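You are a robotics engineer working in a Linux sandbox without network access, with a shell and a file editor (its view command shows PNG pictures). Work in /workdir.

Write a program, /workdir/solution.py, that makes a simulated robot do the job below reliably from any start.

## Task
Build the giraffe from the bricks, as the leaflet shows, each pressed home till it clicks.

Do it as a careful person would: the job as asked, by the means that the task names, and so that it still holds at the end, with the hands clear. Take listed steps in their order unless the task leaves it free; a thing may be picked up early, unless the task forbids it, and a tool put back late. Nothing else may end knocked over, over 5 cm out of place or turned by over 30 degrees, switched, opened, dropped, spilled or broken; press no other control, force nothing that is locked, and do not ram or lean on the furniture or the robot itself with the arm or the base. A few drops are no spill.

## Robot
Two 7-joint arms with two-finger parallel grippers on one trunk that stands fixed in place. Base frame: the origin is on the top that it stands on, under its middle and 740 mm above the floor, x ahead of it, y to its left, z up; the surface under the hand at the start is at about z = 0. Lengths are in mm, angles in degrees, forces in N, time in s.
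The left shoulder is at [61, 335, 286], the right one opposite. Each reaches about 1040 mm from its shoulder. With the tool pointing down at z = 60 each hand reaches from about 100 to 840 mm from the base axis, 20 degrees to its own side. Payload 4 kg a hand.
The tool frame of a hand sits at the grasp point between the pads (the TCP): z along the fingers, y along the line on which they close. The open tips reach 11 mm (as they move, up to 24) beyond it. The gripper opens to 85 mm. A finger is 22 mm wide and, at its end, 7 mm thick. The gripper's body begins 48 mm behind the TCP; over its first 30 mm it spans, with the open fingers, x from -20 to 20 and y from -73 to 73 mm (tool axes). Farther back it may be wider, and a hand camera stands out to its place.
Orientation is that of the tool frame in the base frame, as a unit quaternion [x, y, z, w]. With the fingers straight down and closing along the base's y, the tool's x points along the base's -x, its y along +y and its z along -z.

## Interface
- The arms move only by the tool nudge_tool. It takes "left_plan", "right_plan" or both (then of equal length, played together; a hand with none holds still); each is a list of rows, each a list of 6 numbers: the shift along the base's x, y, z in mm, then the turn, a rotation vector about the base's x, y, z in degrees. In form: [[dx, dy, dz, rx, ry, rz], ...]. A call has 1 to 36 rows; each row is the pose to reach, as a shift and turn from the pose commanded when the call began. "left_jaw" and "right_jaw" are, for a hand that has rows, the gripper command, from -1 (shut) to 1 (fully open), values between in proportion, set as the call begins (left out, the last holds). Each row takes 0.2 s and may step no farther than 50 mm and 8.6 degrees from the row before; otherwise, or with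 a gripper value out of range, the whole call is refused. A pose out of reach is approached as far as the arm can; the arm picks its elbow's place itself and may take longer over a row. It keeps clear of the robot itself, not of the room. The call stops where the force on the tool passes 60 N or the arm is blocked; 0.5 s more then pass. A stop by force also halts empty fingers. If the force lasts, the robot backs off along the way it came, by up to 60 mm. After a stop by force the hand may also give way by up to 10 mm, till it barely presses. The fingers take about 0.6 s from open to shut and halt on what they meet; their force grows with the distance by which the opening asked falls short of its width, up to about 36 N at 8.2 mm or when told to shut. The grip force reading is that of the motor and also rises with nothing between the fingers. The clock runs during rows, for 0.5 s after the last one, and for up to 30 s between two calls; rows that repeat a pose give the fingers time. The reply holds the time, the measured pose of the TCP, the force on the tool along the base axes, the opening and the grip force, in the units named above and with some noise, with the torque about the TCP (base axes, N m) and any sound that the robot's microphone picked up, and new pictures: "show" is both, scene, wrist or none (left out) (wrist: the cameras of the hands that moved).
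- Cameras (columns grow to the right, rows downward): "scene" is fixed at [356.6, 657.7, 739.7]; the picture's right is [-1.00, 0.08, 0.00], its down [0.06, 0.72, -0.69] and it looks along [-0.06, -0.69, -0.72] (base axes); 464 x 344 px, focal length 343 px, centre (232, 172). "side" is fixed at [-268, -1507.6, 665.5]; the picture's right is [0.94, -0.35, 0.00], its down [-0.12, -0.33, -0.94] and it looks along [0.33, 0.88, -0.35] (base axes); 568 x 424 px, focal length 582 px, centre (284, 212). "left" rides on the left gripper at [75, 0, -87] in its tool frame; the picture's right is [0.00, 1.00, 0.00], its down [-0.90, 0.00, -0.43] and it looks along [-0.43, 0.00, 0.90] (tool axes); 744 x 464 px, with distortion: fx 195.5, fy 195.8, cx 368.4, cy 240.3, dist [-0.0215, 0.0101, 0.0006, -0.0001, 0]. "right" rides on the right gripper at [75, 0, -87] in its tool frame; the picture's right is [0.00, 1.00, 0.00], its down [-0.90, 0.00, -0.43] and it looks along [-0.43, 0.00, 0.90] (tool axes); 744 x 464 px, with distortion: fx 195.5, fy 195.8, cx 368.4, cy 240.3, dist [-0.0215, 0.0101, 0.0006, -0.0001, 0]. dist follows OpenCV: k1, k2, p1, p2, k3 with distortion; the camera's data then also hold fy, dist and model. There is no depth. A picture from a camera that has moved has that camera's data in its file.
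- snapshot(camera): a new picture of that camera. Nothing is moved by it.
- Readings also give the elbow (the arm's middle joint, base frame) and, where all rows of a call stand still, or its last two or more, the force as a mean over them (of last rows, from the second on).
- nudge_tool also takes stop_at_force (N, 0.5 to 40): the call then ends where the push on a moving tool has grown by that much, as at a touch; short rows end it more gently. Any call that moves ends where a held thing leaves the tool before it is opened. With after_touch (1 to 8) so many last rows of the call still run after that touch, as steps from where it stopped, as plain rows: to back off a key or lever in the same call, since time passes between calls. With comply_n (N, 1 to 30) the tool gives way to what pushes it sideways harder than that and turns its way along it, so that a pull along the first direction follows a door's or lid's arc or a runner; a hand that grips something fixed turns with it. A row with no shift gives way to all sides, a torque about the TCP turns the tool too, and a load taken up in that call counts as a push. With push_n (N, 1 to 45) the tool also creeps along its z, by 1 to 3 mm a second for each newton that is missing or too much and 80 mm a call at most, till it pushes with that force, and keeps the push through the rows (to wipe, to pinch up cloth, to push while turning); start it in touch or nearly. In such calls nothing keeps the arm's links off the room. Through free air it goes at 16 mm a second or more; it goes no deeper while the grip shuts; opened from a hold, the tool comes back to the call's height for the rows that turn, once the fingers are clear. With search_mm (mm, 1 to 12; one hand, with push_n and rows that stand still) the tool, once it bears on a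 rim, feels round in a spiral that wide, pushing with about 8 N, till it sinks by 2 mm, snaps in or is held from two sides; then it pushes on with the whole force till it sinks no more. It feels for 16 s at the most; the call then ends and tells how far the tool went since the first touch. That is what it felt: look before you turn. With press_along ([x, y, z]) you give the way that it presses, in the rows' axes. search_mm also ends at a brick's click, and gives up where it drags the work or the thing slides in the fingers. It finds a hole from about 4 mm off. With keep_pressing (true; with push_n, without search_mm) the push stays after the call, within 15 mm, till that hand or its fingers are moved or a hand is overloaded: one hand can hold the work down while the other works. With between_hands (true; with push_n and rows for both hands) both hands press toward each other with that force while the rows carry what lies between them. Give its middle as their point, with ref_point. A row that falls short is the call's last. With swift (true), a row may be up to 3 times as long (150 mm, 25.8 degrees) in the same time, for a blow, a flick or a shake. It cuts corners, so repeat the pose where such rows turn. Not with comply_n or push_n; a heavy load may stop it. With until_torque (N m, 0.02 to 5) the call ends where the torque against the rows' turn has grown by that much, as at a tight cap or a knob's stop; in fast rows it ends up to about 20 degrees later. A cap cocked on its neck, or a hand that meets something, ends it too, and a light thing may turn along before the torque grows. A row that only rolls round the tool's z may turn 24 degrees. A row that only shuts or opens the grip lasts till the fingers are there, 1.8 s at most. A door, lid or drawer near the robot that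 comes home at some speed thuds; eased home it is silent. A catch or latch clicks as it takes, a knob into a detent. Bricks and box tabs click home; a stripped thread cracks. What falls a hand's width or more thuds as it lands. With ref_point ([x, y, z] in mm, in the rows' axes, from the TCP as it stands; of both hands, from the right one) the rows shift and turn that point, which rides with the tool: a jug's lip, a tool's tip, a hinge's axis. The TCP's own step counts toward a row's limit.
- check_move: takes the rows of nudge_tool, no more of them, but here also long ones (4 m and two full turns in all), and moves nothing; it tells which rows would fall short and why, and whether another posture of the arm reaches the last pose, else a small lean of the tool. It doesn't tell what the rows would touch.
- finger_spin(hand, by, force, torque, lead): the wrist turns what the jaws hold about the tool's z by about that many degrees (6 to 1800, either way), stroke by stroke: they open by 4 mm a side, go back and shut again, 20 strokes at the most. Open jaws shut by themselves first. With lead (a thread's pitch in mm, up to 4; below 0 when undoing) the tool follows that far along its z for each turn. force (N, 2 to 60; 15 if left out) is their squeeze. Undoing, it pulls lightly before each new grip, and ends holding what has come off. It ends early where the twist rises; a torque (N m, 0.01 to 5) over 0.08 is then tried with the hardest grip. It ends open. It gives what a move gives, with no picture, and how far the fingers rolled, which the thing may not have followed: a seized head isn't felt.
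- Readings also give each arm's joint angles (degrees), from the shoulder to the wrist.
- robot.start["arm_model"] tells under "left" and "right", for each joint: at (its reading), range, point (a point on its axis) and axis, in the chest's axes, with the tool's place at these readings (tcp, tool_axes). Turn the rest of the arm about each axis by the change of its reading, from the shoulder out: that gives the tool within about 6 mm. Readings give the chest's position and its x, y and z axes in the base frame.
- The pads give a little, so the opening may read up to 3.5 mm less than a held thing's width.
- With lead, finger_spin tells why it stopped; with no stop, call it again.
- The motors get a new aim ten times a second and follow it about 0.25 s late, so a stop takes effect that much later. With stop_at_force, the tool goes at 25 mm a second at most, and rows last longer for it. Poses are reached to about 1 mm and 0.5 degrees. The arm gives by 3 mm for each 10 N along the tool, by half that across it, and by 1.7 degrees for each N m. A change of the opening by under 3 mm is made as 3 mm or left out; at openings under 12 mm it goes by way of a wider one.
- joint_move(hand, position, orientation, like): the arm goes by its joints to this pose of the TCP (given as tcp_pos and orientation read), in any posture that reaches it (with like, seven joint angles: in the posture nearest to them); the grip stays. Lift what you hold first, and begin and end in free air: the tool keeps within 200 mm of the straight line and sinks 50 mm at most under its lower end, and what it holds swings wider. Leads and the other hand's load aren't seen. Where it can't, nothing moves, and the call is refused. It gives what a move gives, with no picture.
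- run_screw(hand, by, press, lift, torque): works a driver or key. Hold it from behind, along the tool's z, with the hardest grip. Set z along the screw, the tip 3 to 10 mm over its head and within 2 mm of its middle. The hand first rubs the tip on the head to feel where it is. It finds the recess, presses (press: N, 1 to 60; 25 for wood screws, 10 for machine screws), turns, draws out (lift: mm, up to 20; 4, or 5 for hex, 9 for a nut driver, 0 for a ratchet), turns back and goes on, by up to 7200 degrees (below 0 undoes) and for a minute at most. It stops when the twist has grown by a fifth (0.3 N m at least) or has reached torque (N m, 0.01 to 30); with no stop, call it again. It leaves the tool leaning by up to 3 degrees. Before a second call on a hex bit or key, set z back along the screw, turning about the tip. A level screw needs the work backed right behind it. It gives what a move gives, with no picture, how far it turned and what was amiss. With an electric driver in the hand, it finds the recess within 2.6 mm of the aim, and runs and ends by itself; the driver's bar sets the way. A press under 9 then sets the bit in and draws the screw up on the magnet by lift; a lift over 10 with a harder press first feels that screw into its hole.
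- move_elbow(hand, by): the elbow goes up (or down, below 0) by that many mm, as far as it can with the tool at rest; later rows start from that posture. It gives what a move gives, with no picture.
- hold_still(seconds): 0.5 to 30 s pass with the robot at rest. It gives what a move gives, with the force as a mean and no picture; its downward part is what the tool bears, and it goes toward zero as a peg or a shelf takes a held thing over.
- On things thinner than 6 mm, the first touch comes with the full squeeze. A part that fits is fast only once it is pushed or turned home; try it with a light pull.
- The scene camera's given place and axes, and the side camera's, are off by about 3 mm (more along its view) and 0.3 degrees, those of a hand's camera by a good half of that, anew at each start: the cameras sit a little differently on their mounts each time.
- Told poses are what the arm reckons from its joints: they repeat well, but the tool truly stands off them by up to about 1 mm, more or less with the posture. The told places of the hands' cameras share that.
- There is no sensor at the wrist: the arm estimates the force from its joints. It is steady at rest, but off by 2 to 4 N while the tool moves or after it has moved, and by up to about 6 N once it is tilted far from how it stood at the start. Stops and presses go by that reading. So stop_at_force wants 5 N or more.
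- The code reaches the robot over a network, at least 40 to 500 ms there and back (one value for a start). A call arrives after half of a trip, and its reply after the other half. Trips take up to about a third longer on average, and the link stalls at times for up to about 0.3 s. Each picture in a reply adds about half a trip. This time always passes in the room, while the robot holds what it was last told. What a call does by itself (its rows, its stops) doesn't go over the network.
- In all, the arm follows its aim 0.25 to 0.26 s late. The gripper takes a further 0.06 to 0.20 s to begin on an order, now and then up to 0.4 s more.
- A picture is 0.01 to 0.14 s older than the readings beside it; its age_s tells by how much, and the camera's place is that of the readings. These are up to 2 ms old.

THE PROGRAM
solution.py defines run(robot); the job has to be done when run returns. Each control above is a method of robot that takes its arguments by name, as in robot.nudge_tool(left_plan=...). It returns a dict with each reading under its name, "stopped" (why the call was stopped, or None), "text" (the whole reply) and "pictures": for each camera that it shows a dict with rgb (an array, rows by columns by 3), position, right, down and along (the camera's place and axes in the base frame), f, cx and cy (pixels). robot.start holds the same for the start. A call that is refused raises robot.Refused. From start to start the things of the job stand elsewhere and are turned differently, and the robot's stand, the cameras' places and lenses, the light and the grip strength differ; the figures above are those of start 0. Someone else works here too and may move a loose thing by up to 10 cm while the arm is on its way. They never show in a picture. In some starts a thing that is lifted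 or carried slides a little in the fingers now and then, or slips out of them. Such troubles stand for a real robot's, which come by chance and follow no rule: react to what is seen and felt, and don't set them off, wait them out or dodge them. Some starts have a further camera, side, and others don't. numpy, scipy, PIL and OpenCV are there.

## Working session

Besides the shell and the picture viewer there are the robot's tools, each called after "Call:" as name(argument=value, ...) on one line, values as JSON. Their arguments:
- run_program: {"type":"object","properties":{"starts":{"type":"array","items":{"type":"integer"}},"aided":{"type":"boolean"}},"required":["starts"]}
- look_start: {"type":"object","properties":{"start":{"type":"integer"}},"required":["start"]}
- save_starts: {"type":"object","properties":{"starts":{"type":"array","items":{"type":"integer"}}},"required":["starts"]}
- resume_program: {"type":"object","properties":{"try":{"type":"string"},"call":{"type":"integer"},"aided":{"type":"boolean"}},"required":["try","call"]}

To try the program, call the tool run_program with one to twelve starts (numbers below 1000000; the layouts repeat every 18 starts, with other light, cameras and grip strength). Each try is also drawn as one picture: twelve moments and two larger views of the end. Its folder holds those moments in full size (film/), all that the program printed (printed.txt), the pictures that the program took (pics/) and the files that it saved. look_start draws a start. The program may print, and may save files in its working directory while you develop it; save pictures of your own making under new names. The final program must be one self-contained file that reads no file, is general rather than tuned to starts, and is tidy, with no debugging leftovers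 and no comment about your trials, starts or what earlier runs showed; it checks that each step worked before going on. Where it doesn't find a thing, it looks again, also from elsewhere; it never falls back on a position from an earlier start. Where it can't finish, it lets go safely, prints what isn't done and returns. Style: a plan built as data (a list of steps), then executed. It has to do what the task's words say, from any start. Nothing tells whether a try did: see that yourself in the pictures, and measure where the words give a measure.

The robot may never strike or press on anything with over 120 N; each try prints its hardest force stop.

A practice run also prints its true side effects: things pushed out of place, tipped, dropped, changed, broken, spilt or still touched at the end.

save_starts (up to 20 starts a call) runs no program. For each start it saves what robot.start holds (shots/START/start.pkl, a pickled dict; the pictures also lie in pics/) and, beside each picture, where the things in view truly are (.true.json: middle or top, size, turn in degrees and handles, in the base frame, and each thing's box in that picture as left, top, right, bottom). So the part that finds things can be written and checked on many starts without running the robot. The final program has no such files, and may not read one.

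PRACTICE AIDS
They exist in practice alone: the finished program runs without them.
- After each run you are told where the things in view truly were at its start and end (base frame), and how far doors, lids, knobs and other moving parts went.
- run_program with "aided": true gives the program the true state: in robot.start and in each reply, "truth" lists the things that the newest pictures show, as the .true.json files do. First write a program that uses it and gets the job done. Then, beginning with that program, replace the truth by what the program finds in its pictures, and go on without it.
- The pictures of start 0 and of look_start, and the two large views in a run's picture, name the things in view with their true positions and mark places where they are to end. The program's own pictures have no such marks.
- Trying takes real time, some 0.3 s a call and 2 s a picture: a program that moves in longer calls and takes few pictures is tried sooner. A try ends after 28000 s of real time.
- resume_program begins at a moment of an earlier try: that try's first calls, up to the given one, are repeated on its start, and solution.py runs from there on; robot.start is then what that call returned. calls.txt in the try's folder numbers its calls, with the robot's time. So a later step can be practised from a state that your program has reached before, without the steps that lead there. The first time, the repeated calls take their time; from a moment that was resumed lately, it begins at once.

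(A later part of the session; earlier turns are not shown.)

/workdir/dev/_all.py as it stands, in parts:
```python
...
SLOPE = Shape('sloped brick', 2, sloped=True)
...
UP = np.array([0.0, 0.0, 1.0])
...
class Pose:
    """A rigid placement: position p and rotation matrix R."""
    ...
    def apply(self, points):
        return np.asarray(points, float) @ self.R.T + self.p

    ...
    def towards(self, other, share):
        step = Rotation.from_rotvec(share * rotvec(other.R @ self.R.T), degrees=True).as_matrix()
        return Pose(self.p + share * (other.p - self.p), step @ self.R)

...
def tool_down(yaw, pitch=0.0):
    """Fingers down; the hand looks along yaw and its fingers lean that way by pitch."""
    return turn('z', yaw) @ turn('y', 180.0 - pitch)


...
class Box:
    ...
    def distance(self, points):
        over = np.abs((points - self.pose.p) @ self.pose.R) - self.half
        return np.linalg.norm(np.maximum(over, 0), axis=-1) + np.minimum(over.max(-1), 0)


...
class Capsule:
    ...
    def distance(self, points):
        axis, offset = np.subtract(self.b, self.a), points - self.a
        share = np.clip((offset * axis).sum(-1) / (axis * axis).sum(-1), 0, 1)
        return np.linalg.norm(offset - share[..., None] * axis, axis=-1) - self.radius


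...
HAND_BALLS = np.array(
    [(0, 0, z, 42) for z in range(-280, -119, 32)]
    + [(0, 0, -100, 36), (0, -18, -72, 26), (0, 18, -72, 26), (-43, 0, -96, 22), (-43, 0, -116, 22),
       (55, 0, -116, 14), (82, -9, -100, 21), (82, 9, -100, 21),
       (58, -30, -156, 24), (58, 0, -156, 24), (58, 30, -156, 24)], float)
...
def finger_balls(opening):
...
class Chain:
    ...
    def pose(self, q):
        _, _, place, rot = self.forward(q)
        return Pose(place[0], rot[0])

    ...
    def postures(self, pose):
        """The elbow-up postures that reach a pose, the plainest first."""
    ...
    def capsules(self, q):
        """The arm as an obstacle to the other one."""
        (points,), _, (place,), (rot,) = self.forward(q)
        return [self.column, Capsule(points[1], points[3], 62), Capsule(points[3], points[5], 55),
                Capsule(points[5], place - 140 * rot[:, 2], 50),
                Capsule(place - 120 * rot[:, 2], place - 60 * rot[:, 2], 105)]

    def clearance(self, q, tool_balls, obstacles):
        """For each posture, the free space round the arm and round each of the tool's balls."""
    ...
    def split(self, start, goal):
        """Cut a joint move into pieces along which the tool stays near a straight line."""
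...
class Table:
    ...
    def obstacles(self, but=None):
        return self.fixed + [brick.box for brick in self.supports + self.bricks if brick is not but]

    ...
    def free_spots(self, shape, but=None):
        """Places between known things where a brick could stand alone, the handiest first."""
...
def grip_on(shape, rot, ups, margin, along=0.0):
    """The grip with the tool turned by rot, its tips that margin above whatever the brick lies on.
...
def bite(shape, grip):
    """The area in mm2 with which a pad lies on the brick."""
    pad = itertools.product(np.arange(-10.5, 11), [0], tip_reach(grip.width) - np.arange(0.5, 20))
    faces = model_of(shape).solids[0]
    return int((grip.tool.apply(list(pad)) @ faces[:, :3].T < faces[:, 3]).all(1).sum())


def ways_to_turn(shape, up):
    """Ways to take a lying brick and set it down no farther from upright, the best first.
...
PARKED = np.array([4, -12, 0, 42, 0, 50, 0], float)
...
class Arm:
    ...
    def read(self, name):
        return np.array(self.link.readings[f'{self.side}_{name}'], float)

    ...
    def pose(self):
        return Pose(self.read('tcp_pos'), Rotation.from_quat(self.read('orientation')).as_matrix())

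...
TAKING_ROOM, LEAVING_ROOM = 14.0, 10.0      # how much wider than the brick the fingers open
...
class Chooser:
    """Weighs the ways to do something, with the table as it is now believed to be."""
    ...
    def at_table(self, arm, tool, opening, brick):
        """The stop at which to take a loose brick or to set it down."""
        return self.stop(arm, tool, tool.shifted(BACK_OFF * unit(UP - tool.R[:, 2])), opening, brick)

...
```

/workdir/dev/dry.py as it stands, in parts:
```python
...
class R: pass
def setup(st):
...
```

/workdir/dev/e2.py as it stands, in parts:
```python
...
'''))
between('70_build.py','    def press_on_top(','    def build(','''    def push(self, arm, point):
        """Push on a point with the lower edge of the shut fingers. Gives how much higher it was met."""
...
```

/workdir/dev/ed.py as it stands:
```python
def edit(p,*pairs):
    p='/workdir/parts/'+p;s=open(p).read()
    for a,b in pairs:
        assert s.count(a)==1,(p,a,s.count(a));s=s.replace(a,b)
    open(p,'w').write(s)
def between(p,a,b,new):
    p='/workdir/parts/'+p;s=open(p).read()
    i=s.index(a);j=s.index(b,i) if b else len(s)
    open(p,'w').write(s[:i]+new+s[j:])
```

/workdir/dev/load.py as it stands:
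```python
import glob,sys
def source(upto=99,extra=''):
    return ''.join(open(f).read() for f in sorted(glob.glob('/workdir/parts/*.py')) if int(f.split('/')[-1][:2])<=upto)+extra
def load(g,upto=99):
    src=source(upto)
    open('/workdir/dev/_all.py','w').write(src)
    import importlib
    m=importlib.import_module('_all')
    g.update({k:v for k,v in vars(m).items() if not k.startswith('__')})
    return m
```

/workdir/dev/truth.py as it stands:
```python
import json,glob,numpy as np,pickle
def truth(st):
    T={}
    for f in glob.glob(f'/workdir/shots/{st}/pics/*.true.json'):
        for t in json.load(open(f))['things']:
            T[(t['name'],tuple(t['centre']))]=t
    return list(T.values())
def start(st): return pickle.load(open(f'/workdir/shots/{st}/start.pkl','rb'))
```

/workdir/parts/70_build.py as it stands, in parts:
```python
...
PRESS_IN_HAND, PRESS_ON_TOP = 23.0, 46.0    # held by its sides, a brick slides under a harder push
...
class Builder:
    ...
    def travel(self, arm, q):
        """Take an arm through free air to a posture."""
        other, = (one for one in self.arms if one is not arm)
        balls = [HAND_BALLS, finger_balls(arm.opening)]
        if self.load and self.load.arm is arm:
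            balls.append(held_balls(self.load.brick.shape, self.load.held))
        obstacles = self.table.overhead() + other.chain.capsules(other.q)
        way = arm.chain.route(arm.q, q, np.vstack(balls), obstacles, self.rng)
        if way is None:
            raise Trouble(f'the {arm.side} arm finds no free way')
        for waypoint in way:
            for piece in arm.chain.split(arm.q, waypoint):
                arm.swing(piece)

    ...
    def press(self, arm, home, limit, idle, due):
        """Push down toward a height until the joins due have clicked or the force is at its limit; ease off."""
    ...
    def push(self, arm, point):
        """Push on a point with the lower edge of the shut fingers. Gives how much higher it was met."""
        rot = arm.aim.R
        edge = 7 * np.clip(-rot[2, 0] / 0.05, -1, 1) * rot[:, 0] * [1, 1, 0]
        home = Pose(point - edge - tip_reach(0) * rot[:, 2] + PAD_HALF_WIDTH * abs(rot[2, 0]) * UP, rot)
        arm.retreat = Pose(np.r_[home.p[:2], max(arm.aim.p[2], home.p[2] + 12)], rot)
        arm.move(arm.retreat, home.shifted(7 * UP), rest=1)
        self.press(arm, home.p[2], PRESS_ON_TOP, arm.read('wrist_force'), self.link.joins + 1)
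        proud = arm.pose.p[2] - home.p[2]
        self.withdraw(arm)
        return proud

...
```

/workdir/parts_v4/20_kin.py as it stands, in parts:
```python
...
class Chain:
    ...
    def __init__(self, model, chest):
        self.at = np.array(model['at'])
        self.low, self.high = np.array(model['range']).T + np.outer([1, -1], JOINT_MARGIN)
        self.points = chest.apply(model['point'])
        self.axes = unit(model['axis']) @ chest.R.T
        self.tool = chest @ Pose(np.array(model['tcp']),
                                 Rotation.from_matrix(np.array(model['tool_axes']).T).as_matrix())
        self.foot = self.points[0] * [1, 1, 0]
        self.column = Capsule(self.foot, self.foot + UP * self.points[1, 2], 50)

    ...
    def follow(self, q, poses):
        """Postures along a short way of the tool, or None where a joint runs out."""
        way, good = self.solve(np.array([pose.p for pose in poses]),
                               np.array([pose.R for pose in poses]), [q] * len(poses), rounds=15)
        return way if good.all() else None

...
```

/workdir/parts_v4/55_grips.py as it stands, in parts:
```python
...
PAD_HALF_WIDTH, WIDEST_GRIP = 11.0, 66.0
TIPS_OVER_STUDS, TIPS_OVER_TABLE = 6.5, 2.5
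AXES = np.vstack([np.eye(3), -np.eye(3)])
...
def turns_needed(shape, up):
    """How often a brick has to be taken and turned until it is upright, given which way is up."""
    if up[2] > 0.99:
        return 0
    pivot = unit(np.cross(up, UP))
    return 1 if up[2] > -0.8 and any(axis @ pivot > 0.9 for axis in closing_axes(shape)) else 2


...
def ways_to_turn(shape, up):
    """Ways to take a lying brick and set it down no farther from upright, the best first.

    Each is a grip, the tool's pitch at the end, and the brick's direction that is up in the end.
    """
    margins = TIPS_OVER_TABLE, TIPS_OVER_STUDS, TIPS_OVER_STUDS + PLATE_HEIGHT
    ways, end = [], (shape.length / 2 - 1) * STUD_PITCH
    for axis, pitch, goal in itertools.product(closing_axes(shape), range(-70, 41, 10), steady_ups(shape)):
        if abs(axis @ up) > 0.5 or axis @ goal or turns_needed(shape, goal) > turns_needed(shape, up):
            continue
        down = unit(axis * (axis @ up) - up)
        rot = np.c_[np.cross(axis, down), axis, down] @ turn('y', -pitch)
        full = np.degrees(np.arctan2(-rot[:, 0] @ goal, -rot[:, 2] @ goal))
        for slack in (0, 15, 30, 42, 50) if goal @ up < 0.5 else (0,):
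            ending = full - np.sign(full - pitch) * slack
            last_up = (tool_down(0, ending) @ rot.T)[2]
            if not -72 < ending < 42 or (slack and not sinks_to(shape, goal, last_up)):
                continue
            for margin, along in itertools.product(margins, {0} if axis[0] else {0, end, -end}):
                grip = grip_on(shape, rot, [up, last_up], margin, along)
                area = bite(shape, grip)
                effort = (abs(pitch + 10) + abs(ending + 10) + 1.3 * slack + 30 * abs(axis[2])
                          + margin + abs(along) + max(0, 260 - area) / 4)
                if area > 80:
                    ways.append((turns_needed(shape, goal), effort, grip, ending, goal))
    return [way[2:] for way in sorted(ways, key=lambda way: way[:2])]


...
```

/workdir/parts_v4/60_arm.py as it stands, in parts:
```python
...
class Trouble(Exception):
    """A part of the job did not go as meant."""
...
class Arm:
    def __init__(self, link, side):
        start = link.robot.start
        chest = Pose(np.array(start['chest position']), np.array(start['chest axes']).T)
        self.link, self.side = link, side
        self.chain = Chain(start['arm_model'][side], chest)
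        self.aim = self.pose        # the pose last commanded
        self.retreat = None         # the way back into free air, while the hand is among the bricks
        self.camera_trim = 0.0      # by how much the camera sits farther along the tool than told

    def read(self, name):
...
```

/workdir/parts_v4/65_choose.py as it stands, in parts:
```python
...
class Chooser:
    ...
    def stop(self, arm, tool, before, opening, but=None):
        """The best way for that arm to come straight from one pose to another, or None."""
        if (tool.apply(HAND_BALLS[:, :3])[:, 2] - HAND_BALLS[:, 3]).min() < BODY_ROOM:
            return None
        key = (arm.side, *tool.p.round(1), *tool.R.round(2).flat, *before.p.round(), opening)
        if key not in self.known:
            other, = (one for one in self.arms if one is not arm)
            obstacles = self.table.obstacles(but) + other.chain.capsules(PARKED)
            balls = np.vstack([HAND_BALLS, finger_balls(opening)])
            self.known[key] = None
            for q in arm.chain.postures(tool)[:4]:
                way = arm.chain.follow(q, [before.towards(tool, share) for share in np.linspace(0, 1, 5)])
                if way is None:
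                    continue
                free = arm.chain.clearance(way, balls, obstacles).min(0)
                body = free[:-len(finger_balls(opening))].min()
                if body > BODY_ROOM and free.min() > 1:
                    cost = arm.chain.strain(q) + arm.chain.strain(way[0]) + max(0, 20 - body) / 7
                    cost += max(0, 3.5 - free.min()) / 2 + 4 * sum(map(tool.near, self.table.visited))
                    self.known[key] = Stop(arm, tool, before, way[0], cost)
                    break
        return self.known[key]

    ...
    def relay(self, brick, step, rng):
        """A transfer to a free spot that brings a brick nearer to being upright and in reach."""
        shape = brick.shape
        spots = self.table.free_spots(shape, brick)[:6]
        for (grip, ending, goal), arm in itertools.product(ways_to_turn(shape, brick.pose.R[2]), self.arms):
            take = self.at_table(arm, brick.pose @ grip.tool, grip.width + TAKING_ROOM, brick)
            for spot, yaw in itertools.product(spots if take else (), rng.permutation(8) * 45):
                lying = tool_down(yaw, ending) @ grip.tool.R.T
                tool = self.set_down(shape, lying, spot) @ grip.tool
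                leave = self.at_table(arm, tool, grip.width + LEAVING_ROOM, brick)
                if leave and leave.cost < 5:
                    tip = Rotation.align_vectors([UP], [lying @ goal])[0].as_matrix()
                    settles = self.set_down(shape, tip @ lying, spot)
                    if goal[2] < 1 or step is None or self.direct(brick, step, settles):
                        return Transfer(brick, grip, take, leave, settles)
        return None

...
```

```bash
cd /workdir; cat > dev/t41.py <<'E'
import sys;sys.path.insert(0,'dev')
from dry import *
np.set_printoptions(suppress=True,precision=1,linewidth=200)
link,arms,tb=setup(3)
b=[x for x in tb.bricks if x.colour=='lime' and x.shape is SLOPE][0];print(b.pose.p,b.pose.yaw,arms[1].chain.foot)
for arm in arms:
  oth=[x for x in arms if x is not arm][0]
  for side in (0,180,90,270):
    for pitch in range(-80,51,10):
        g=grip_on(SLOPE,tool_down(side,pitch),[UP],2.5);tool=b.pose@g.tool
        low=(tool.apply(HAND_BALLS[:,:3])[:,2]-HAND_BALLS[:,3]).min()
        balls=np.vstack([HAND_BALLS,finger_balls(46)])
        col=(arms[1].chain.column.distance(tool.apply(balls[:,:3]))-balls[:,3])
        qs=arm.chain.postures(tool)
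        if not qs or col.min()<3 or low<0: continue
        free=arm.chain.clearance(np.array(qs[:1]),balls,tb.obstacles(b)+oth.chain.capsules(PARKED))[0]
        print(arm.side,side,pitch,'low',round(low),'col',col.min().round(1),balls[col.argmin()],'body',free[:-len(finger_balls(46))].min().round(1),'all',free.min().round(1),qs[0].round(),'bite',bite(SLOPE,g))
E
OMP_NUM_THREADS=1 python dev/t41.py
```

```text
[ 132. -268.    0.] 135.0 [  60.1 -330.     0. ]
left 0 -60 low 13 col 3.6 [  0.   43.5 -42.4  21. ] body -37.7 all -37.7 [109.  61.   0. 111. -69. -57.   9.] bite 65
left 90 20 low 70 col 22.1 [-43.   0. -96.  22.] body 22.1 all 4.7 [ 74.  51.   0.  86. -30.  37. -95.] bite 298
left 90 30 low 53 col 37.7 [ -7.5 -26.5  17.6   4.5] body 29.4 all 4.8 [ 68.  51.   0.  92. -52.  36. -70.] bite 275
left 90 40 low 30 col 40.2 [ -7.5 -26.5  17.6   4.5] body 6.9 all 4.7 [ 63.  54.   0.  96. -70.  40. -48.] bite 246
left 90 50 low 6 col 43.4 [ -7.5 -26.5  17.6   4.5] body -17.0 all -17.0 [ 59.  58.   0.  98. -82.  49. -33.] bite 211
left 270 -60 low 13 col 47.6 [ 7.5 26.5 17.6  4.5] body -9.6 all -9.6 [ 54.  63.   0.  97. -88.  59. 157.] bite 167
left 270 -50 low 33 col 43.4 [ 7.5 26.5 17.6  4.5] body 11.1 all 4.5 [ 59.  58.   0.  98. -82.  49. 147.] bite 211
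left 270 -40 low 51 col 40.2 [  82.    9. -100.   21.] body 31.1 all 4.7 [ 63.  54.   0.  96. -70.  40. 132.] bite 246
left 270 -30 low 65 col 13.5 [  82.    9. -100.   21.] body 13.5 all 4.8 [ 68.  51.   0.  92. -52.  36. 110.] bite 275
right 0 -60 low 13 col 3.6 [  0.   43.5 -42.4  21. ] body 6.0 all 3.6 [ 136.   65.   25.  132.   -4.   44. -153.] bite 65
right 0 50 low 6 col 7.0 [ -6.   37.  -24.4  14. ] body 6.5 all 4.5 [-26.  54.   0. 137. -24.  40.   6.] bite 204
right 180 -60 low 13 col 12.1 [  6.  -37.  -24.4  14. ] body -19.8 all -19.8 [-47.  66. -25. 128.   5.  47. 152.] bite 168
right 180 -50 low 33 col 7.0 [  6.  -37.  -24.4  14. ] body 10.7 all 4.5 [-44.  58. -25. 136.   5.  36. 151.] bite 204
right 90 40 low 30 col 40.2 [ -7.5 -26.5  17.6   4.5] body 6.9 all 4.7 [ 43.  46.   0. 133.   2.  41.   0.] bite 246
right 90 50 low 6 col 43.4 [ -7.5 -26.5  17.6   4.5] body -17.0 all -17.0 [ 44.  53.   0. 124.   1.  53.   0.] bite 211
right 270 -60 low 13 col 47.6 [ 7.5 26.5 17.6  4.5] body -9.6 all -9.6 [  62.   63.   25.  116.  -16.   67. -156.] bite 167
right 270 -50 low 33 col 43.4 [ 7.5 26.5 17.6  4.5] body 11.1 all 4.5 [  62.   55.   25.  125.  -18.   56. -155.] bite 211
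right 270 -40 low 51 col 40.2 [  82.    9. -100.   21.] body 31.1 all 4.7 [ 25.  50. -25. 132.  23.  45. 153.] bite 246
```

```bash
cd /workdir/dev; cat > e3.py <<'E'
from ed import *
edit('20_kin.py',("self.foot + UP * self.points[1, 2], 50)","self.foot + UP * self.points[1, 2], 58)"))
edit('60_arm.py',('''        self.camera_trim = 0.0 ''','''        self.unreached = []         # poses that the robot would not take it to
        self.camera_trim = 0.0 '''),
('''            self.aim = self.pose
            raise Trouble(reply''','''            self.aim = self.pose
            if not reply['stopped']:
                self.unreached.append(target)
            raise Trouble(reply'''))
edit('65_choose.py',('''            self.known[key] = None
            for q in arm.chain.postures(tool)[:4]:
                way = arm.chain.follow(q, [before.towards(tool, share) for share in np.linspace(0, 1, 5)])
''','''            poses = [before.towards(tool, share) for share in np.linspace(0, 1, 5)]
            barred = any(itertools.starmap(Pose.near, itertools.product(poses, arm.unreached)))
            self.known[key] = None
            for q in [] if barred else arm.chain.postures(tool)[:4]:
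                way = arm.chain.follow(q, poses)
'''))
edit('55_grips.py',("TIPS_OVER_STUDS, TIPS_OVER_TABLE = 6.5, 2.5","TIPS_OVER_STUDS, TIPS_OVER_TABLE, TIPS_AT_LIP = 6.5, 2.5, 1.7"),
('''    return [way[2:] for way in sorted(ways, key=lambda way: way[:2])]
''','''    ways = [way[2:] for way in sorted(ways, key=lambda way: way[:2])]
    if shape.sloped and not turns_needed(shape, up):    # the last resort: by its back and its low front lip
        ways += [(grip_on(shape, tool_down(side, pitch), [UP], TIPS_AT_LIP), pitch, UP)
                 for pitch in (0, 10, -10, 20, -20, 30, -30, -40) for side in (90, 270)]
    return ways
'''))
edit('70_build.py',("self.press(arm, home.p[2], PRESS_ON_TOP,","self.press(arm, home.p[2] - 8 * abs(rot[2, 0]), PRESS_ON_TOP,"))
E
python e3.py; cd ..; export OMP_NUM_THREADS=1; python -c "
import sys;sys.path.insert(0,'dev')
from load import *;load({})"; (python dev/dry.py 0 1 2 3 4 5 6 7 8 > dev/l1.txt 2>&1 & sleep 2; python dev/dry.py 9 10 11 12 13 14 15 16 17 > dev/l2.txt 2>&1; wait); cat dev/l1.txt dev/l2.txt
```

```text
0 Lx Lx Lx Lx L L R R L L L R L8x L8 R 4
1 Lx R8 R R R16 L R R R L L L R16x R R 7
2 Lx Lx Rx Rx L L R R L L Lx Rx R16x L L 5
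3 Rx R8 R R R NOWAY (r60) NOWAY R R R R R8 Lx R8 Lx L L 8
4 Rx R R R R8 R8 R R R16 L R R16x Lx L L 5
5 Lx Lx Lx Lx Lx R L L L L L8 (l40) L8 L8x L L 9
6 Lx R8 R8 Lx Lx L L L L R L R8 L8 L (l40) L 7
7 Lx Rx R Lx Lx L (l30) L L L R R R16x Rx L R 8
8 Rx L L Lx L L R R L R R L L L R 3
9 Lx Lx Lx Lx Lx L8 R R R R L L8 L8x R R 4
10 L L R Rx Rx R8 R R R L L L L8x R R 5
11 Rx Rx Rx Rx Rx L L L L L L8 L R8x R R 4
12 Lx Lx (r20) R R R R R R R8 L L R16x L L8 L 6
13 L L R R R L L L L L L R8x L L R8 4
14 R Lx L8 Lx L L R R L16 R L L (l30) Lx L R 5
15 Rx R Lx Lx Lx L R R R R Rx Rx Lx L R 3
16 Rx R8 R R R R (l40) R R L L L R R R L 4
17 wall3 R Rx R16 Rx R16x R R R R8 L L L8x L8 R L 5
```

```bash
cd /workdir; cat > dev/t42.py <<'E'
import sys;sys.path.insert(0,'dev')
from dry import *
np.set_printoptions(suppress=True,precision=1,linewidth=200)
o=M.Chooser.relay
def relay(s,brick,step,rng):
    t=o(s,brick,step,rng)
    n=0
    for (grip,ending,goal),arm in itertools.product(ways_to_turn(brick.shape,brick.pose.R[2]),s.arms):
        take=s.at_table(arm,brick.pose@grip.tool,grip.width+TAKING_ROOM,brick)
        if take and goal[2]>.99:
            n+=1
            if n<14: print('    ',brick.shape.name,brick.pose.p,arm.side,ending,'axis',grip.tool.R[:,1].round(),'cost',round(take.cost,1),take.q.round())
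    return t
M.Chooser.relay=relay
src=open('dev/dry.py').read().split("if __name__=='__main__':")[1]
exec('if 1:'+src)
E
OMP_NUM_THREADS=1 python dev/t42.py 3 5 6 7 12 14 16
```

```text
Traceback (most recent call last):
  File "/workdir/dev/t42.py", line 16, in <module>
    exec('if 1:'+src)
    ~~~~^^^^^^^^^^^^^
  File "<string>", line 9, in <module>
  File "<string>", line 9, in <genexpr>
  File "<string>", line 9, in <genexpr>
  File "/workdir/dev/t42.py", line 6, in relay
    t=o(s,brick,step,rng)
TypeError: 'list' object is not callable
```

```bash
cd /workdir; sed -i 's/^o=M/OO=M/; s/t=o(s/t=OO(s/' dev/t42.py; OMP_NUM_THREADS=1 python dev/t42.py 3 5 6 7 12 14 16
```

```text
     sloped brick [ 132. -268.    0.] right -59.99999999999999 axis [ 0. -1.  0.] cost 4.5 [  -8.   56.   29.  127.  -30.   71. -156.]
     sloped brick [ 132. -268.    0.] right -50.00000000000001 axis [ 0. -1.  0.] cost 5.8 [-48.  48. -29. 133.   2.  50. 152.]
     sloped brick [ 132. -268.    0.] left 20 axis [-1.  0.  0.] cost 1.9 [ 74.  45.   2.  86. -29.  43. -97.]
     sloped brick [ 132. -268.    0.] left 30 axis [-1.  0.  0.] cost 1.8 [ 69.  45.   3.  92. -49.  41. -75.]
     sloped brick [ 132. -268.    0.] left -40 axis [ 1. -0.  0.] cost 2.4 [ 63.  47.   3.  97. -66.  45. 126.]
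     sloped brick [ 132. -268.    0.] right -40 axis [ 1. -0.  0.] cost 3.4 [ 22.  42. -30. 129.  18.  57. 157.]
3 Rx R8 R R R NOWAY (r60) NOWAY R R R R R8 Lx R8 Lx L L 8
     2x2 brick [ 126. -259.    0.] left -40.0 axis [-1.  0.  0.] cost 3.3 [101.  40.   5. 118. -63. -23.  29.]
     2x2 brick [ 126. -259.    0.] left -40.0 axis [-1.  0.  0.] cost 3.6 [101.  39.   5. 118. -63. -23.  29.]
     2x2 brick [ 126. -259.    0.] right -40.0 axis [-1.  0.  0.] cost 9.6 [ 77.  40. -33. 137.  33.  56. 160.]
     2x2 brick [ 126. -259.    0.] left 40.0 axis [1. 0. 0.] cost 3.4 [ 101.   40.    5.  118.  -63.  -23. -151.]
     2x2 brick [ 126. -259.    0.] left 40.0 axis [1. 0. 0.] cost 3.7 [ 101.   39.    5.  118.  -63.  -23. -150.]
     2x2 brick [ 126. -259.    0.] right 40.0 axis [1. 0. 0.] cost 9.4 [ 77.  40. -33. 137.  33.  56. -20.]
5 Lx Lx Lx Lx Lx R L L L L L8 (l40) L8 L8x L L 10
     sloped brick [ 20. 257.   0.] left -40.0 axis [0. 1. 0.] cost 6.1 [ 73.  41. -31. 132.  12.  51. 153.]
     sloped brick [ 20. 257.   0.] right -40.0 axis [0. 1. 0.] cost 2.0 [ 95.  38.   0. 124.  -4. -22.   2.]
     sloped brick [ 20. 257.   0.] right 29.999999999999996 axis [ 0. -1.  0.] cost 4.2 [ 83.  38. -17. 113. -86. -11. -92.]
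     sloped brick [ 20. 257.   0.] right 29.999999999999996 axis [ 0. -1.  0.] cost 4.2 [ 83.  38. -17. 113. -88. -11. -90.]
     sloped brick [ 20. 257.   0.] left 40.0 axis [ 0. -1.  0.] cost 4.1 [ 97.  36.   1. 133.  -7.  51.  -1.]
     sloped brick [ 20. 257.   0.] right 40.0 axis [ 0. -1.  0.] cost 4.9 [  77.   42.  -25.  124.  -33.  -28. -142.]
6 Lx R8 R8 Lx Lx L L L L R L R8 L8 L (l40) L 8
     2x6 brick [181. 387.   0.] left -29.999999999999996 axis [ 0. -1.  0.] cost 4.2 [-43.  35. -31. 130.  20.  52. 159.]
     2x6 brick [181. 387.   0.] left -19.999999999999996 axis [ 0. -1.  0.] cost 5.8 [-46.  30. -34. 134.  22.  44. 158.]
     2x6 brick [181. 387.   0.] left -40.0 axis [ 0. -1.  0.] cost 2.7 [   1.   41.   28.  123.  -12.   60. -158.]
     2x6 brick [181. 387.   0.] left -29.999999999999996 axis [ 0. -1.  0.] cost 4.1 [-42.  35. -31. 130.  19.  53. 160.]
     2x6 brick [181. 387.   0.] left -19.999999999999996 axis [ 0. -1.  0.] cost 5.6 [-46.  29. -34. 133.  21.  45. 160.]
     2x6 brick [181. 387.   0.] left -29.999999999999996 axis [ 0. -1.  0.] cost 2.8 [   2.   35.   29.  126.  -13.   54. -158.]
     2x6 brick [181. 387.   0.] left -29.999999999999996 axis [ 0. -1.  0.] cost 8.2 [-45.  34. -34. 136.  22.  48. 157.]
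     2x6 brick [181. 387.   0.] left 29.999999999999996 axis [0. 1. 0.] cost 1.4 [-20.  31.  -1. 131.   3.  48.   1.]
     2x6 brick [181. 387.   0.] left -50.00000000000001 axis [ 0. -1.  0.] cost 2.6 [   0.   50.   27.  114.  -11.   71. -158.]
     2x6 brick [181. 387.   0.] left -40.0 axis [ 0. -1.  0.] cost 2.7 [   1.   41.   28.  122.  -11.   61. -158.]
     2x6 brick [181. 387.   0.] left 19.999999999999996 axis [0. 1. 0.] cost 3.0 [-21.  25.  -1. 135.   3.  40.   2.]
     2x6 brick [181. 387.   0.] left -40.0 axis [ 0. -1.  0.] cost 3.3 [-41.  42. -30. 127.  20.  58. 159.]
     2x6 brick [181. 387.   0.] left -40.0 axis [ 0. -1.  0.] cost 2.7 [   1.   43.   28.  117.  -12.   65. -159.]
7 Lx Rx R Lx Lx L (l30) L L L R R R16x Rx L R 9
     2x2 brick [122. 262.   0.] right 19.999999999999996 axis [0. 1. 0.] cost 2.3 [  75.   44.    2.   89.  -30.   40. -100.]
     2x2 brick [122. 262.   0.] left -40.0 axis [ 0. -1.  0.] cost 3.4 [ 26.  42. -30. 129.  17.  56. 157.]
     2x2 brick [122. 262.   0.] right -40.0 axis [ 0. -1.  0.] cost 2.6 [ 64.  46.   3. 101. -71.  42. 129.]
     2x2 brick [122. 262.   0.] right 19.999999999999996 axis [0. 1. 0.] cost 2.1 [  75.   43.    2.   89.  -29.   40. -100.]
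     2x2 brick [122. 262.   0.] right 29.999999999999996 axis [0. 1. 0.] cost 1.9 [ 70.  44.   4.  96. -52.  38. -74.]
     2x2 brick [122. 262.   0.] left -50.00000000000001 axis [ 0. -1.  0.] cost 4.3 [  68.   48.   28.  122.  -15.   66. -158.]
     2x2 brick [122. 262.   0.] right -50.00000000000001 axis [ 0. -1.  0.] cost 4.5 [ 58.  50.   2. 105. -83.  49. 146.]
     2x2 brick [122. 262.   0.] left -40.0 axis [ 0. -1.  0.] cost 3.3 [ 26.  41. -30. 128.  16.  57. 157.]
     2x2 brick [122. 262.   0.] right -40.0 axis [ 0. -1.  0.] cost 2.5 [ 64.  45.   3. 102. -70.  42. 128.]
     2x2 brick [122. 262.   0.] left 40.0 axis [0. 1. 0.] cost 2.6 [ 48.  37.  -0. 130.   0.  53.   0.]
     2x2 brick [122. 262.   0.] right 40.0 axis [0. 1. 0.] cost 4.4 [ 64.  46.   3. 101. -71.  42. -51.]
     2x2 brick [122. 262.   0.] right 29.999999999999996 axis [0. 1. 0.] cost 1.9 [ 70.  43.   4.  96. -52.  38. -75.]
     2x2 brick [122. 262.   0.] left -50.00000000000001 axis [ 0. -1.  0.] cost 3.7 [  68.   48.   28.  121.  -14.   67. -158.]
12 Lx Lx (r20) R R R R R R R8 L L R16x L L8 L 6
     2x2 brick [105. 421.   0.] left -29.999999999999996 axis [1. 0. 0.] cost 8.4 [-100.   34.  -33.  136.   15.   45.  152.]
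     2x2 brick [105. 421.   0.] left -40.0 axis [1. 0. 0.] cost 3.0 [-97.  42. -30. 128.  13.  55. 155.]
     2x2 brick [105. 421.   0.] left -40.0 axis [ 0. -1.  0.] cost 8.1 [-35.  41. -33. 137.  34.  55. 159.]
     2x2 brick [105. 421.   0.] left -29.999999999999996 axis [1. 0. 0.] cost 7.7 [-100.   33.  -33.  136.   14.   46.  153.]
     2x2 brick [105. 421.   0.] left 29.999999999999996 axis [-1.  0.  0.] cost 7.0 [-100.   34.  -33.  136.   15.   45.  -28.]
     2x2 brick [105. 421.   0.] left -50.00000000000001 axis [1. 0. 0.] cost 4.4 [-96.  50. -28. 119.  12.  65. 156.]
     2x2 brick [105. 421.   0.] left -50.00000000000001 axis [ 0. -1.  0.] cost 3.1 [  12.   47.   28.  131.   -1.   53. -153.]
     2x2 brick [105. 421.   0.] left -40.0 axis [1. 0. 0.] cost 2.9 [-97.  41. -29. 127.  12.  57. 156.]
     2x2 brick [105. 421.   0.] left -40.0 axis [ 0. -1.  0.] cost 7.8 [-35.  40. -32. 136.  33.  56. 160.]
     2x2 brick [105. 421.   0.] left 40.0 axis [0. 1. 0.] cost 8.0 [-35.  41. -33. 137.  34.  55. -21.]
     2x2 brick [105. 421.   0.] left 40.0 axis [-1.  0.  0.] cost 0.6 [-76.  37.   1. 129.  -4.  54.  -1.]
     2x2 brick [105. 421.   0.] left 29.999999999999996 axis [-1.  0.  0.] cost 4.5 [-74.  28.   1. 137.  -5.  45.  -1.]
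     2x2 brick [105. 421.   0.] left -59.99999999999999 axis [ 0. -1.  0.] cost 3.3 [  13.   56.   27.  123.   -2.   62. -154.]
14 R Lx L8 Lx L L R R L16 R L L (l30) Lx L R 5
     2x6 brick [900.   1.   0.] left -40.0 axis [0. 1. 0.] cost 0.9 [ 15.  69.  -1.  44. -26.  32.  41.]
     2x6 brick [900.   1.   0.] left -29.999999999999996 axis [0. 1. 0.] cost 0.5 [ 16.  71.  -0.  34. -14.  49.  28.]
     2x6 brick [900.   1.   0.] left -50.00000000000001 axis [0. 1. 0.] cost 2.3 [ 14.  66.  -1.  60. -69.  19.  84.]
     2x6 brick [900.   1.   0.] left -40.0 axis [0. 1. 0.] cost 0.9 [ 15.  68.  -0.  45. -27.  32.  41.]
     2x6 brick [900.   1.   0.] left -40.0 axis [0. 1. 0.] cost 1.3 [ 16.  75.  -1.  29. -20.  40.  33.]
     2x6 brick [900.   1.   0.] left -40.0 axis [0. 1. 0.] cost 1.1 [ 15.  64.   0.  55. -34.  27.  49.]
     2x6 brick [900.   1.   0.] left -29.999999999999996 axis [0. 1. 0.] cost 0.5 [ 16.  70.  -0.  35. -14.  48.  29.]
     2x6 brick [900.   1.   0.] left -59.99999999999999 axis [0. 1. 0.] cost 3.1 [ 13.  66.   0.  70.  59. -26. -43.]
     2x6 brick [900.   1.   0.] left 40.0 axis [ 0. -1.  0.] cost 0.9 [  16.   69.   -1.   44.  -26.   32. -139.]
     2x6 brick [900.   1.   0.] left -50.00000000000001 axis [0. 1. 0.] cost 2.4 [ 14.  65.  -1.  61. -71.  19.  86.]
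     2x6 brick [900.   1.   0.] left -50.00000000000001 axis [0. 1. 0.] cost 1.8 [ 14.  70.  -2.  50. -51.  20.  66.]
     2x6 brick [900.   1.   0.] left 29.999999999999996 axis [ 0. -1.  0.] cost 0.5 [  16.   71.   -0.   34.  -14.   48. -152.]
     2x6 brick [900.   1.   0.] left -40.0 axis [0. 1. 0.] cost 0.8 [ 16.  74.  -1.  31. -20.  39.  33.]
16 Rx R8 R R R R (l40) R R L L L R R R L 4
```

```bash
cd /workdir/dev; cat > e4.py <<'E'
from ed import *
edit('65_choose.py',('''        shape = brick.shape
        spots = self.table.free_spots(shape, brick)[:6]
        for (grip, ending, goal), arm in itertools.product(ways_to_turn(shape, brick.pose.R[2]), self.arms):
            take = self.at_table(arm, brick.pose @ grip.tool, grip.width + TAKING_ROOM, brick)
            for spot, yaw in itertools.product(spots if take else (), rng.permutation(8) * 45):
''','''        shape = brick.shape
        spots, ways = self.table.free_spots(shape, brick)[:6], ways_to_turn(shape, brick.pose.R[2])
        for awkward, (grip, ending, goal), arm in itertools.product((False, True), ways, self.arms):
            take = self.at_table(arm, brick.pose @ grip.tool, grip.width + TAKING_ROOM, brick)
            if take is None or (take.cost > 4) != awkward:
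                continue
            for spot, yaw in itertools.product(spots, rng.permutation(8) * 45):
'''))
edit('70_build.py',('''        if way is None:
            raise Trouble(f'the {arm.side} arm finds''','''        if way is None:
            arm.unreached.append(arm.chain.pose(q))
            raise Trouble(f'the {arm.side} arm finds'''))
E
python e4.py; cd ..; export OMP_NUM_THREADS=1; python dev/dry.py 3 5 6 7 12 14 16; OMP_NUM_THREADS=1 timeout 400 python dev/relaytest.py 2>&1 | tail -15; head -30 dev/relaytest.py
```

```text
3 Rx R8 R R R (l20) R R R R R8 L R8 Lx L L 5
5 Lx Lx Lx Lx Lx R L L L L L8 (l40) L8 L8x L L 8
6 Lx R8 R8 Lx Lx L L L L R L R8 L8 L (r40) L 7
7 Lx Rx R Lx Lx L (l40) L L L R R R16x R L R 8
12 Lx Lx (r20) Rx Rx Rx R R R R8 L L R16x L L8 L 5
14 R Lx L8 Lx L L R R L16 R L L (l40) L L R 5
16 Rx R8 R R R R (l40) R R L L L R R R L 3
2x2 brick [-0.  0. -1.] ['40>-50,-60>30,D', '40>-50,-0>-60,D', '-50>40,-0>-60,D', '-50>40,-0>-60,D', '-50>40,-0>-60,D', '-50>40,-60>30,D', '30>-60,-0>-60,D'] 4s
sloped brick [0. 0. 1.] ['D', 'D', 'D', 'D', 'D', 'D', 'D'] 0s
sloped brick [1. 0. 0.] ['40>-35,D', '40>-35,D', '40>-35,D', '40>-35,D', '40>-35,D', '40>-35,D', '20>-55,D'] 1s
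sloped brick [-0.  0. -1.] ['-40>2,40>-56,D', '-10>32,-10>-10,-10>-10,40>-56,D', '-40>2,40>-56,D', '-50>-8,-10>-10,30>-58,D', '-20>22,-10>-10,40>-56,D', '-50>-8,-10>-10,-10>-10,-10>-10,40>-56,D', '-50>-8,-10>-10,40>-56,D'] 4s
sloped brick [0. 1. 0.] ['40>-50,-0>-60,D', '40>-50,40>-35,D', '20>-55,-0>-60,D', '40>-50,40>-35,D', '40>-50,-0>-60,D', '20>-55,-0>-60,D', '40>-50,40>-35,D'] 2s
sloped brick [-0. -1.  0.] ['-0>0,-0>-60,-0>-60,D', '-50>40,-0>-60,D', '-10>-10,30>-45,-0>-60,D', '-50>40,-0>-60,D', '40>-50,-0>-60,D', '-40>35,-0>-60,D', '-50>40,-0>-60,D'] 5s
sloped brick [-0.7  0.  -0.7] ['-10>-10,-10>-10,40>-56,D', '40>-56,D', '-50>38,D', '30>-58,D', '40>-56,D', '40>-56,D', '40>-56,D'] 1s
2x4 brick [0. 0. 1.] ['D', 'D', 'D', 'D', 'D', 'D', 'D'] 1s
2x4 brick [1. 0. 0.] ['40>-50,D', '40>-50,D', '40>-50,D', '-0>-60,D', '30>-60,D', '40>-50,D', '40>-50,D'] 3s
2x4 brick [-0.  0. -1.] ['30>-60,20>-55,D', '-50>40,20>-55,D', '30>-60,20>-55,D', '-50>40,20>-55,D', '-50>40,-20>40,D', '30>-60,20>-55,D', '-50>40,20>-55,D'] 4s
2x4 brick [0. 1. 0.] ['-50>40,D', '20>-55,D', '-10>-50,D', '-10>-50,D', '-10>-50,D', '-50>40,D', '20>-55,D'] 7s
2x6 brick [0. 0. 1.] ['D', 'D', 'D', 'D', 'D', 'D', 'D'] 0s
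2x6 brick [1. 0. 0.] ['40>-50,D', '40>-50,D', '40>-50,D', '40>-50,D', '10>-65,D', '30>-60,D', '40>-50,D'] 2s
2x6 brick [-0.  0. -1.] ['20>-70,-10>-70,D', '-50>40,-10>-70,D', '-60>30,-70>20,D', '-50>40,-70>20,D', '-60>30,-10>-70,D', '-50>40,-70>20,D', '-50>40,30>-60,D'] 3s
2x6 brick [0. 1. 0.] ['-50>40,10>-65,D', '-50>40,10>-65,D', '-50>40,30>-60,D', '-50>40,10>-65,D', '-50>40,30>-60,D', '20>-70,30>-60,D', '30>-60,-10>-70,D'] 4s
from replay import *
import sys,time
b=replay(14,22,int(sys.argv[1]) if len(sys.argv)>1 else 5)
T=b.table;rng=np.random.default_rng(int(sys.argv[2]) if len(sys.argv)>2 else 0)
print(len(T.bricks),T.plate.p,T.plate.yaw)
base=list(T.bricks)
for step in (M.PLAN[0],M.PLAN[5],M.PLAN[13],M.PLAN[6]):
  for rest in M.rests_of(step.shape):
    out=[];t0=time.time()
    for k in range(7):
        while 1:
            src=base[rng.integers(len(base))].pose.p
            p=T.plate.p+rng.uniform(0,1.1)*(src-T.plate.p)+np.r_[rng.normal(size=2)*40,0]
            if min(o.distance(p+[0,0,10]) for o in T.fixed+[x.box for x in base+T.supports])>step.shape.size[0]/2+2: break
        br=M.Brick(step.colour,step.shape,M.Pose.flat(*p[:2],0,rng.uniform(0,360))@rest,0.7,100)
        T.bricks=base+[br];s=''
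        for n in range(9):
            c=b.chooser()
            if c.direct(br,step): s+='D';break
            tr=c.relay(br,step,rng)
            if not tr:
                tr=next(filter(None,(c.relay(o,None,rng) for o in T.around([br]))),None)
                if not tr: s+='X'+str(br.pose.p[:2].round())+str(np.round([o.distance(br.middle) for o in T.fixed+[x.box for x in T.supports]]).min());break
                s+='N,';T.bricks=[x for x in T.bricks if x is not tr.brick]+[M.replace(tr.brick,pose=tr.settles)];continue
            pit=lambda R:np.degrees(np.arctan2(-R[2,0],-R[2,2]))
            s+=f'{pit(tr.take.tool.R):.0f}>{pit(tr.leave.tool.R):.0f},'
            T.bricks.remove(br);br=M.replace(br,pose=tr.settles);T.bricks.append(br)
        out.append(s)
    print(step.shape.name,rest.R[2].round(1),out,f'{time.time()-t0:.0f}s',flush=True)
```

```bash
cd /workdir/dev; cat > e5.py <<'E'
from ed import *
edit('65_choose.py',('''        shape = brick.shape
        spots, ways = self.table.free_spots(shape, brick)[:6], ways_to_turn(shape, brick.pose.R[2])
        for awkward, (grip, ending, goal), arm in itertools.product((False, True), ways, self.arms):
''','''        shape = brick.shape
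        spots = self.table.free_spots(shape, brick)[:6]
        ways = [(awkward, *way) for awkward in (False, True) for way in ways_to_turn(shape, brick.pose.R[2])]
        ways.sort(key=lambda way: turns_needed(shape, way[-1]))
        for (awkward, grip, ending, goal), arm in itertools.product(ways, self.arms):
'''))
E
python e5.py; cd ..; export OMP_NUM_THREADS=1; python dev/dry.py 3; dev/make.sh
```

```text
3 Rx R8 R R R (l20) R R R R R8 L R8 Lx L L 5
2237 solution.py
```

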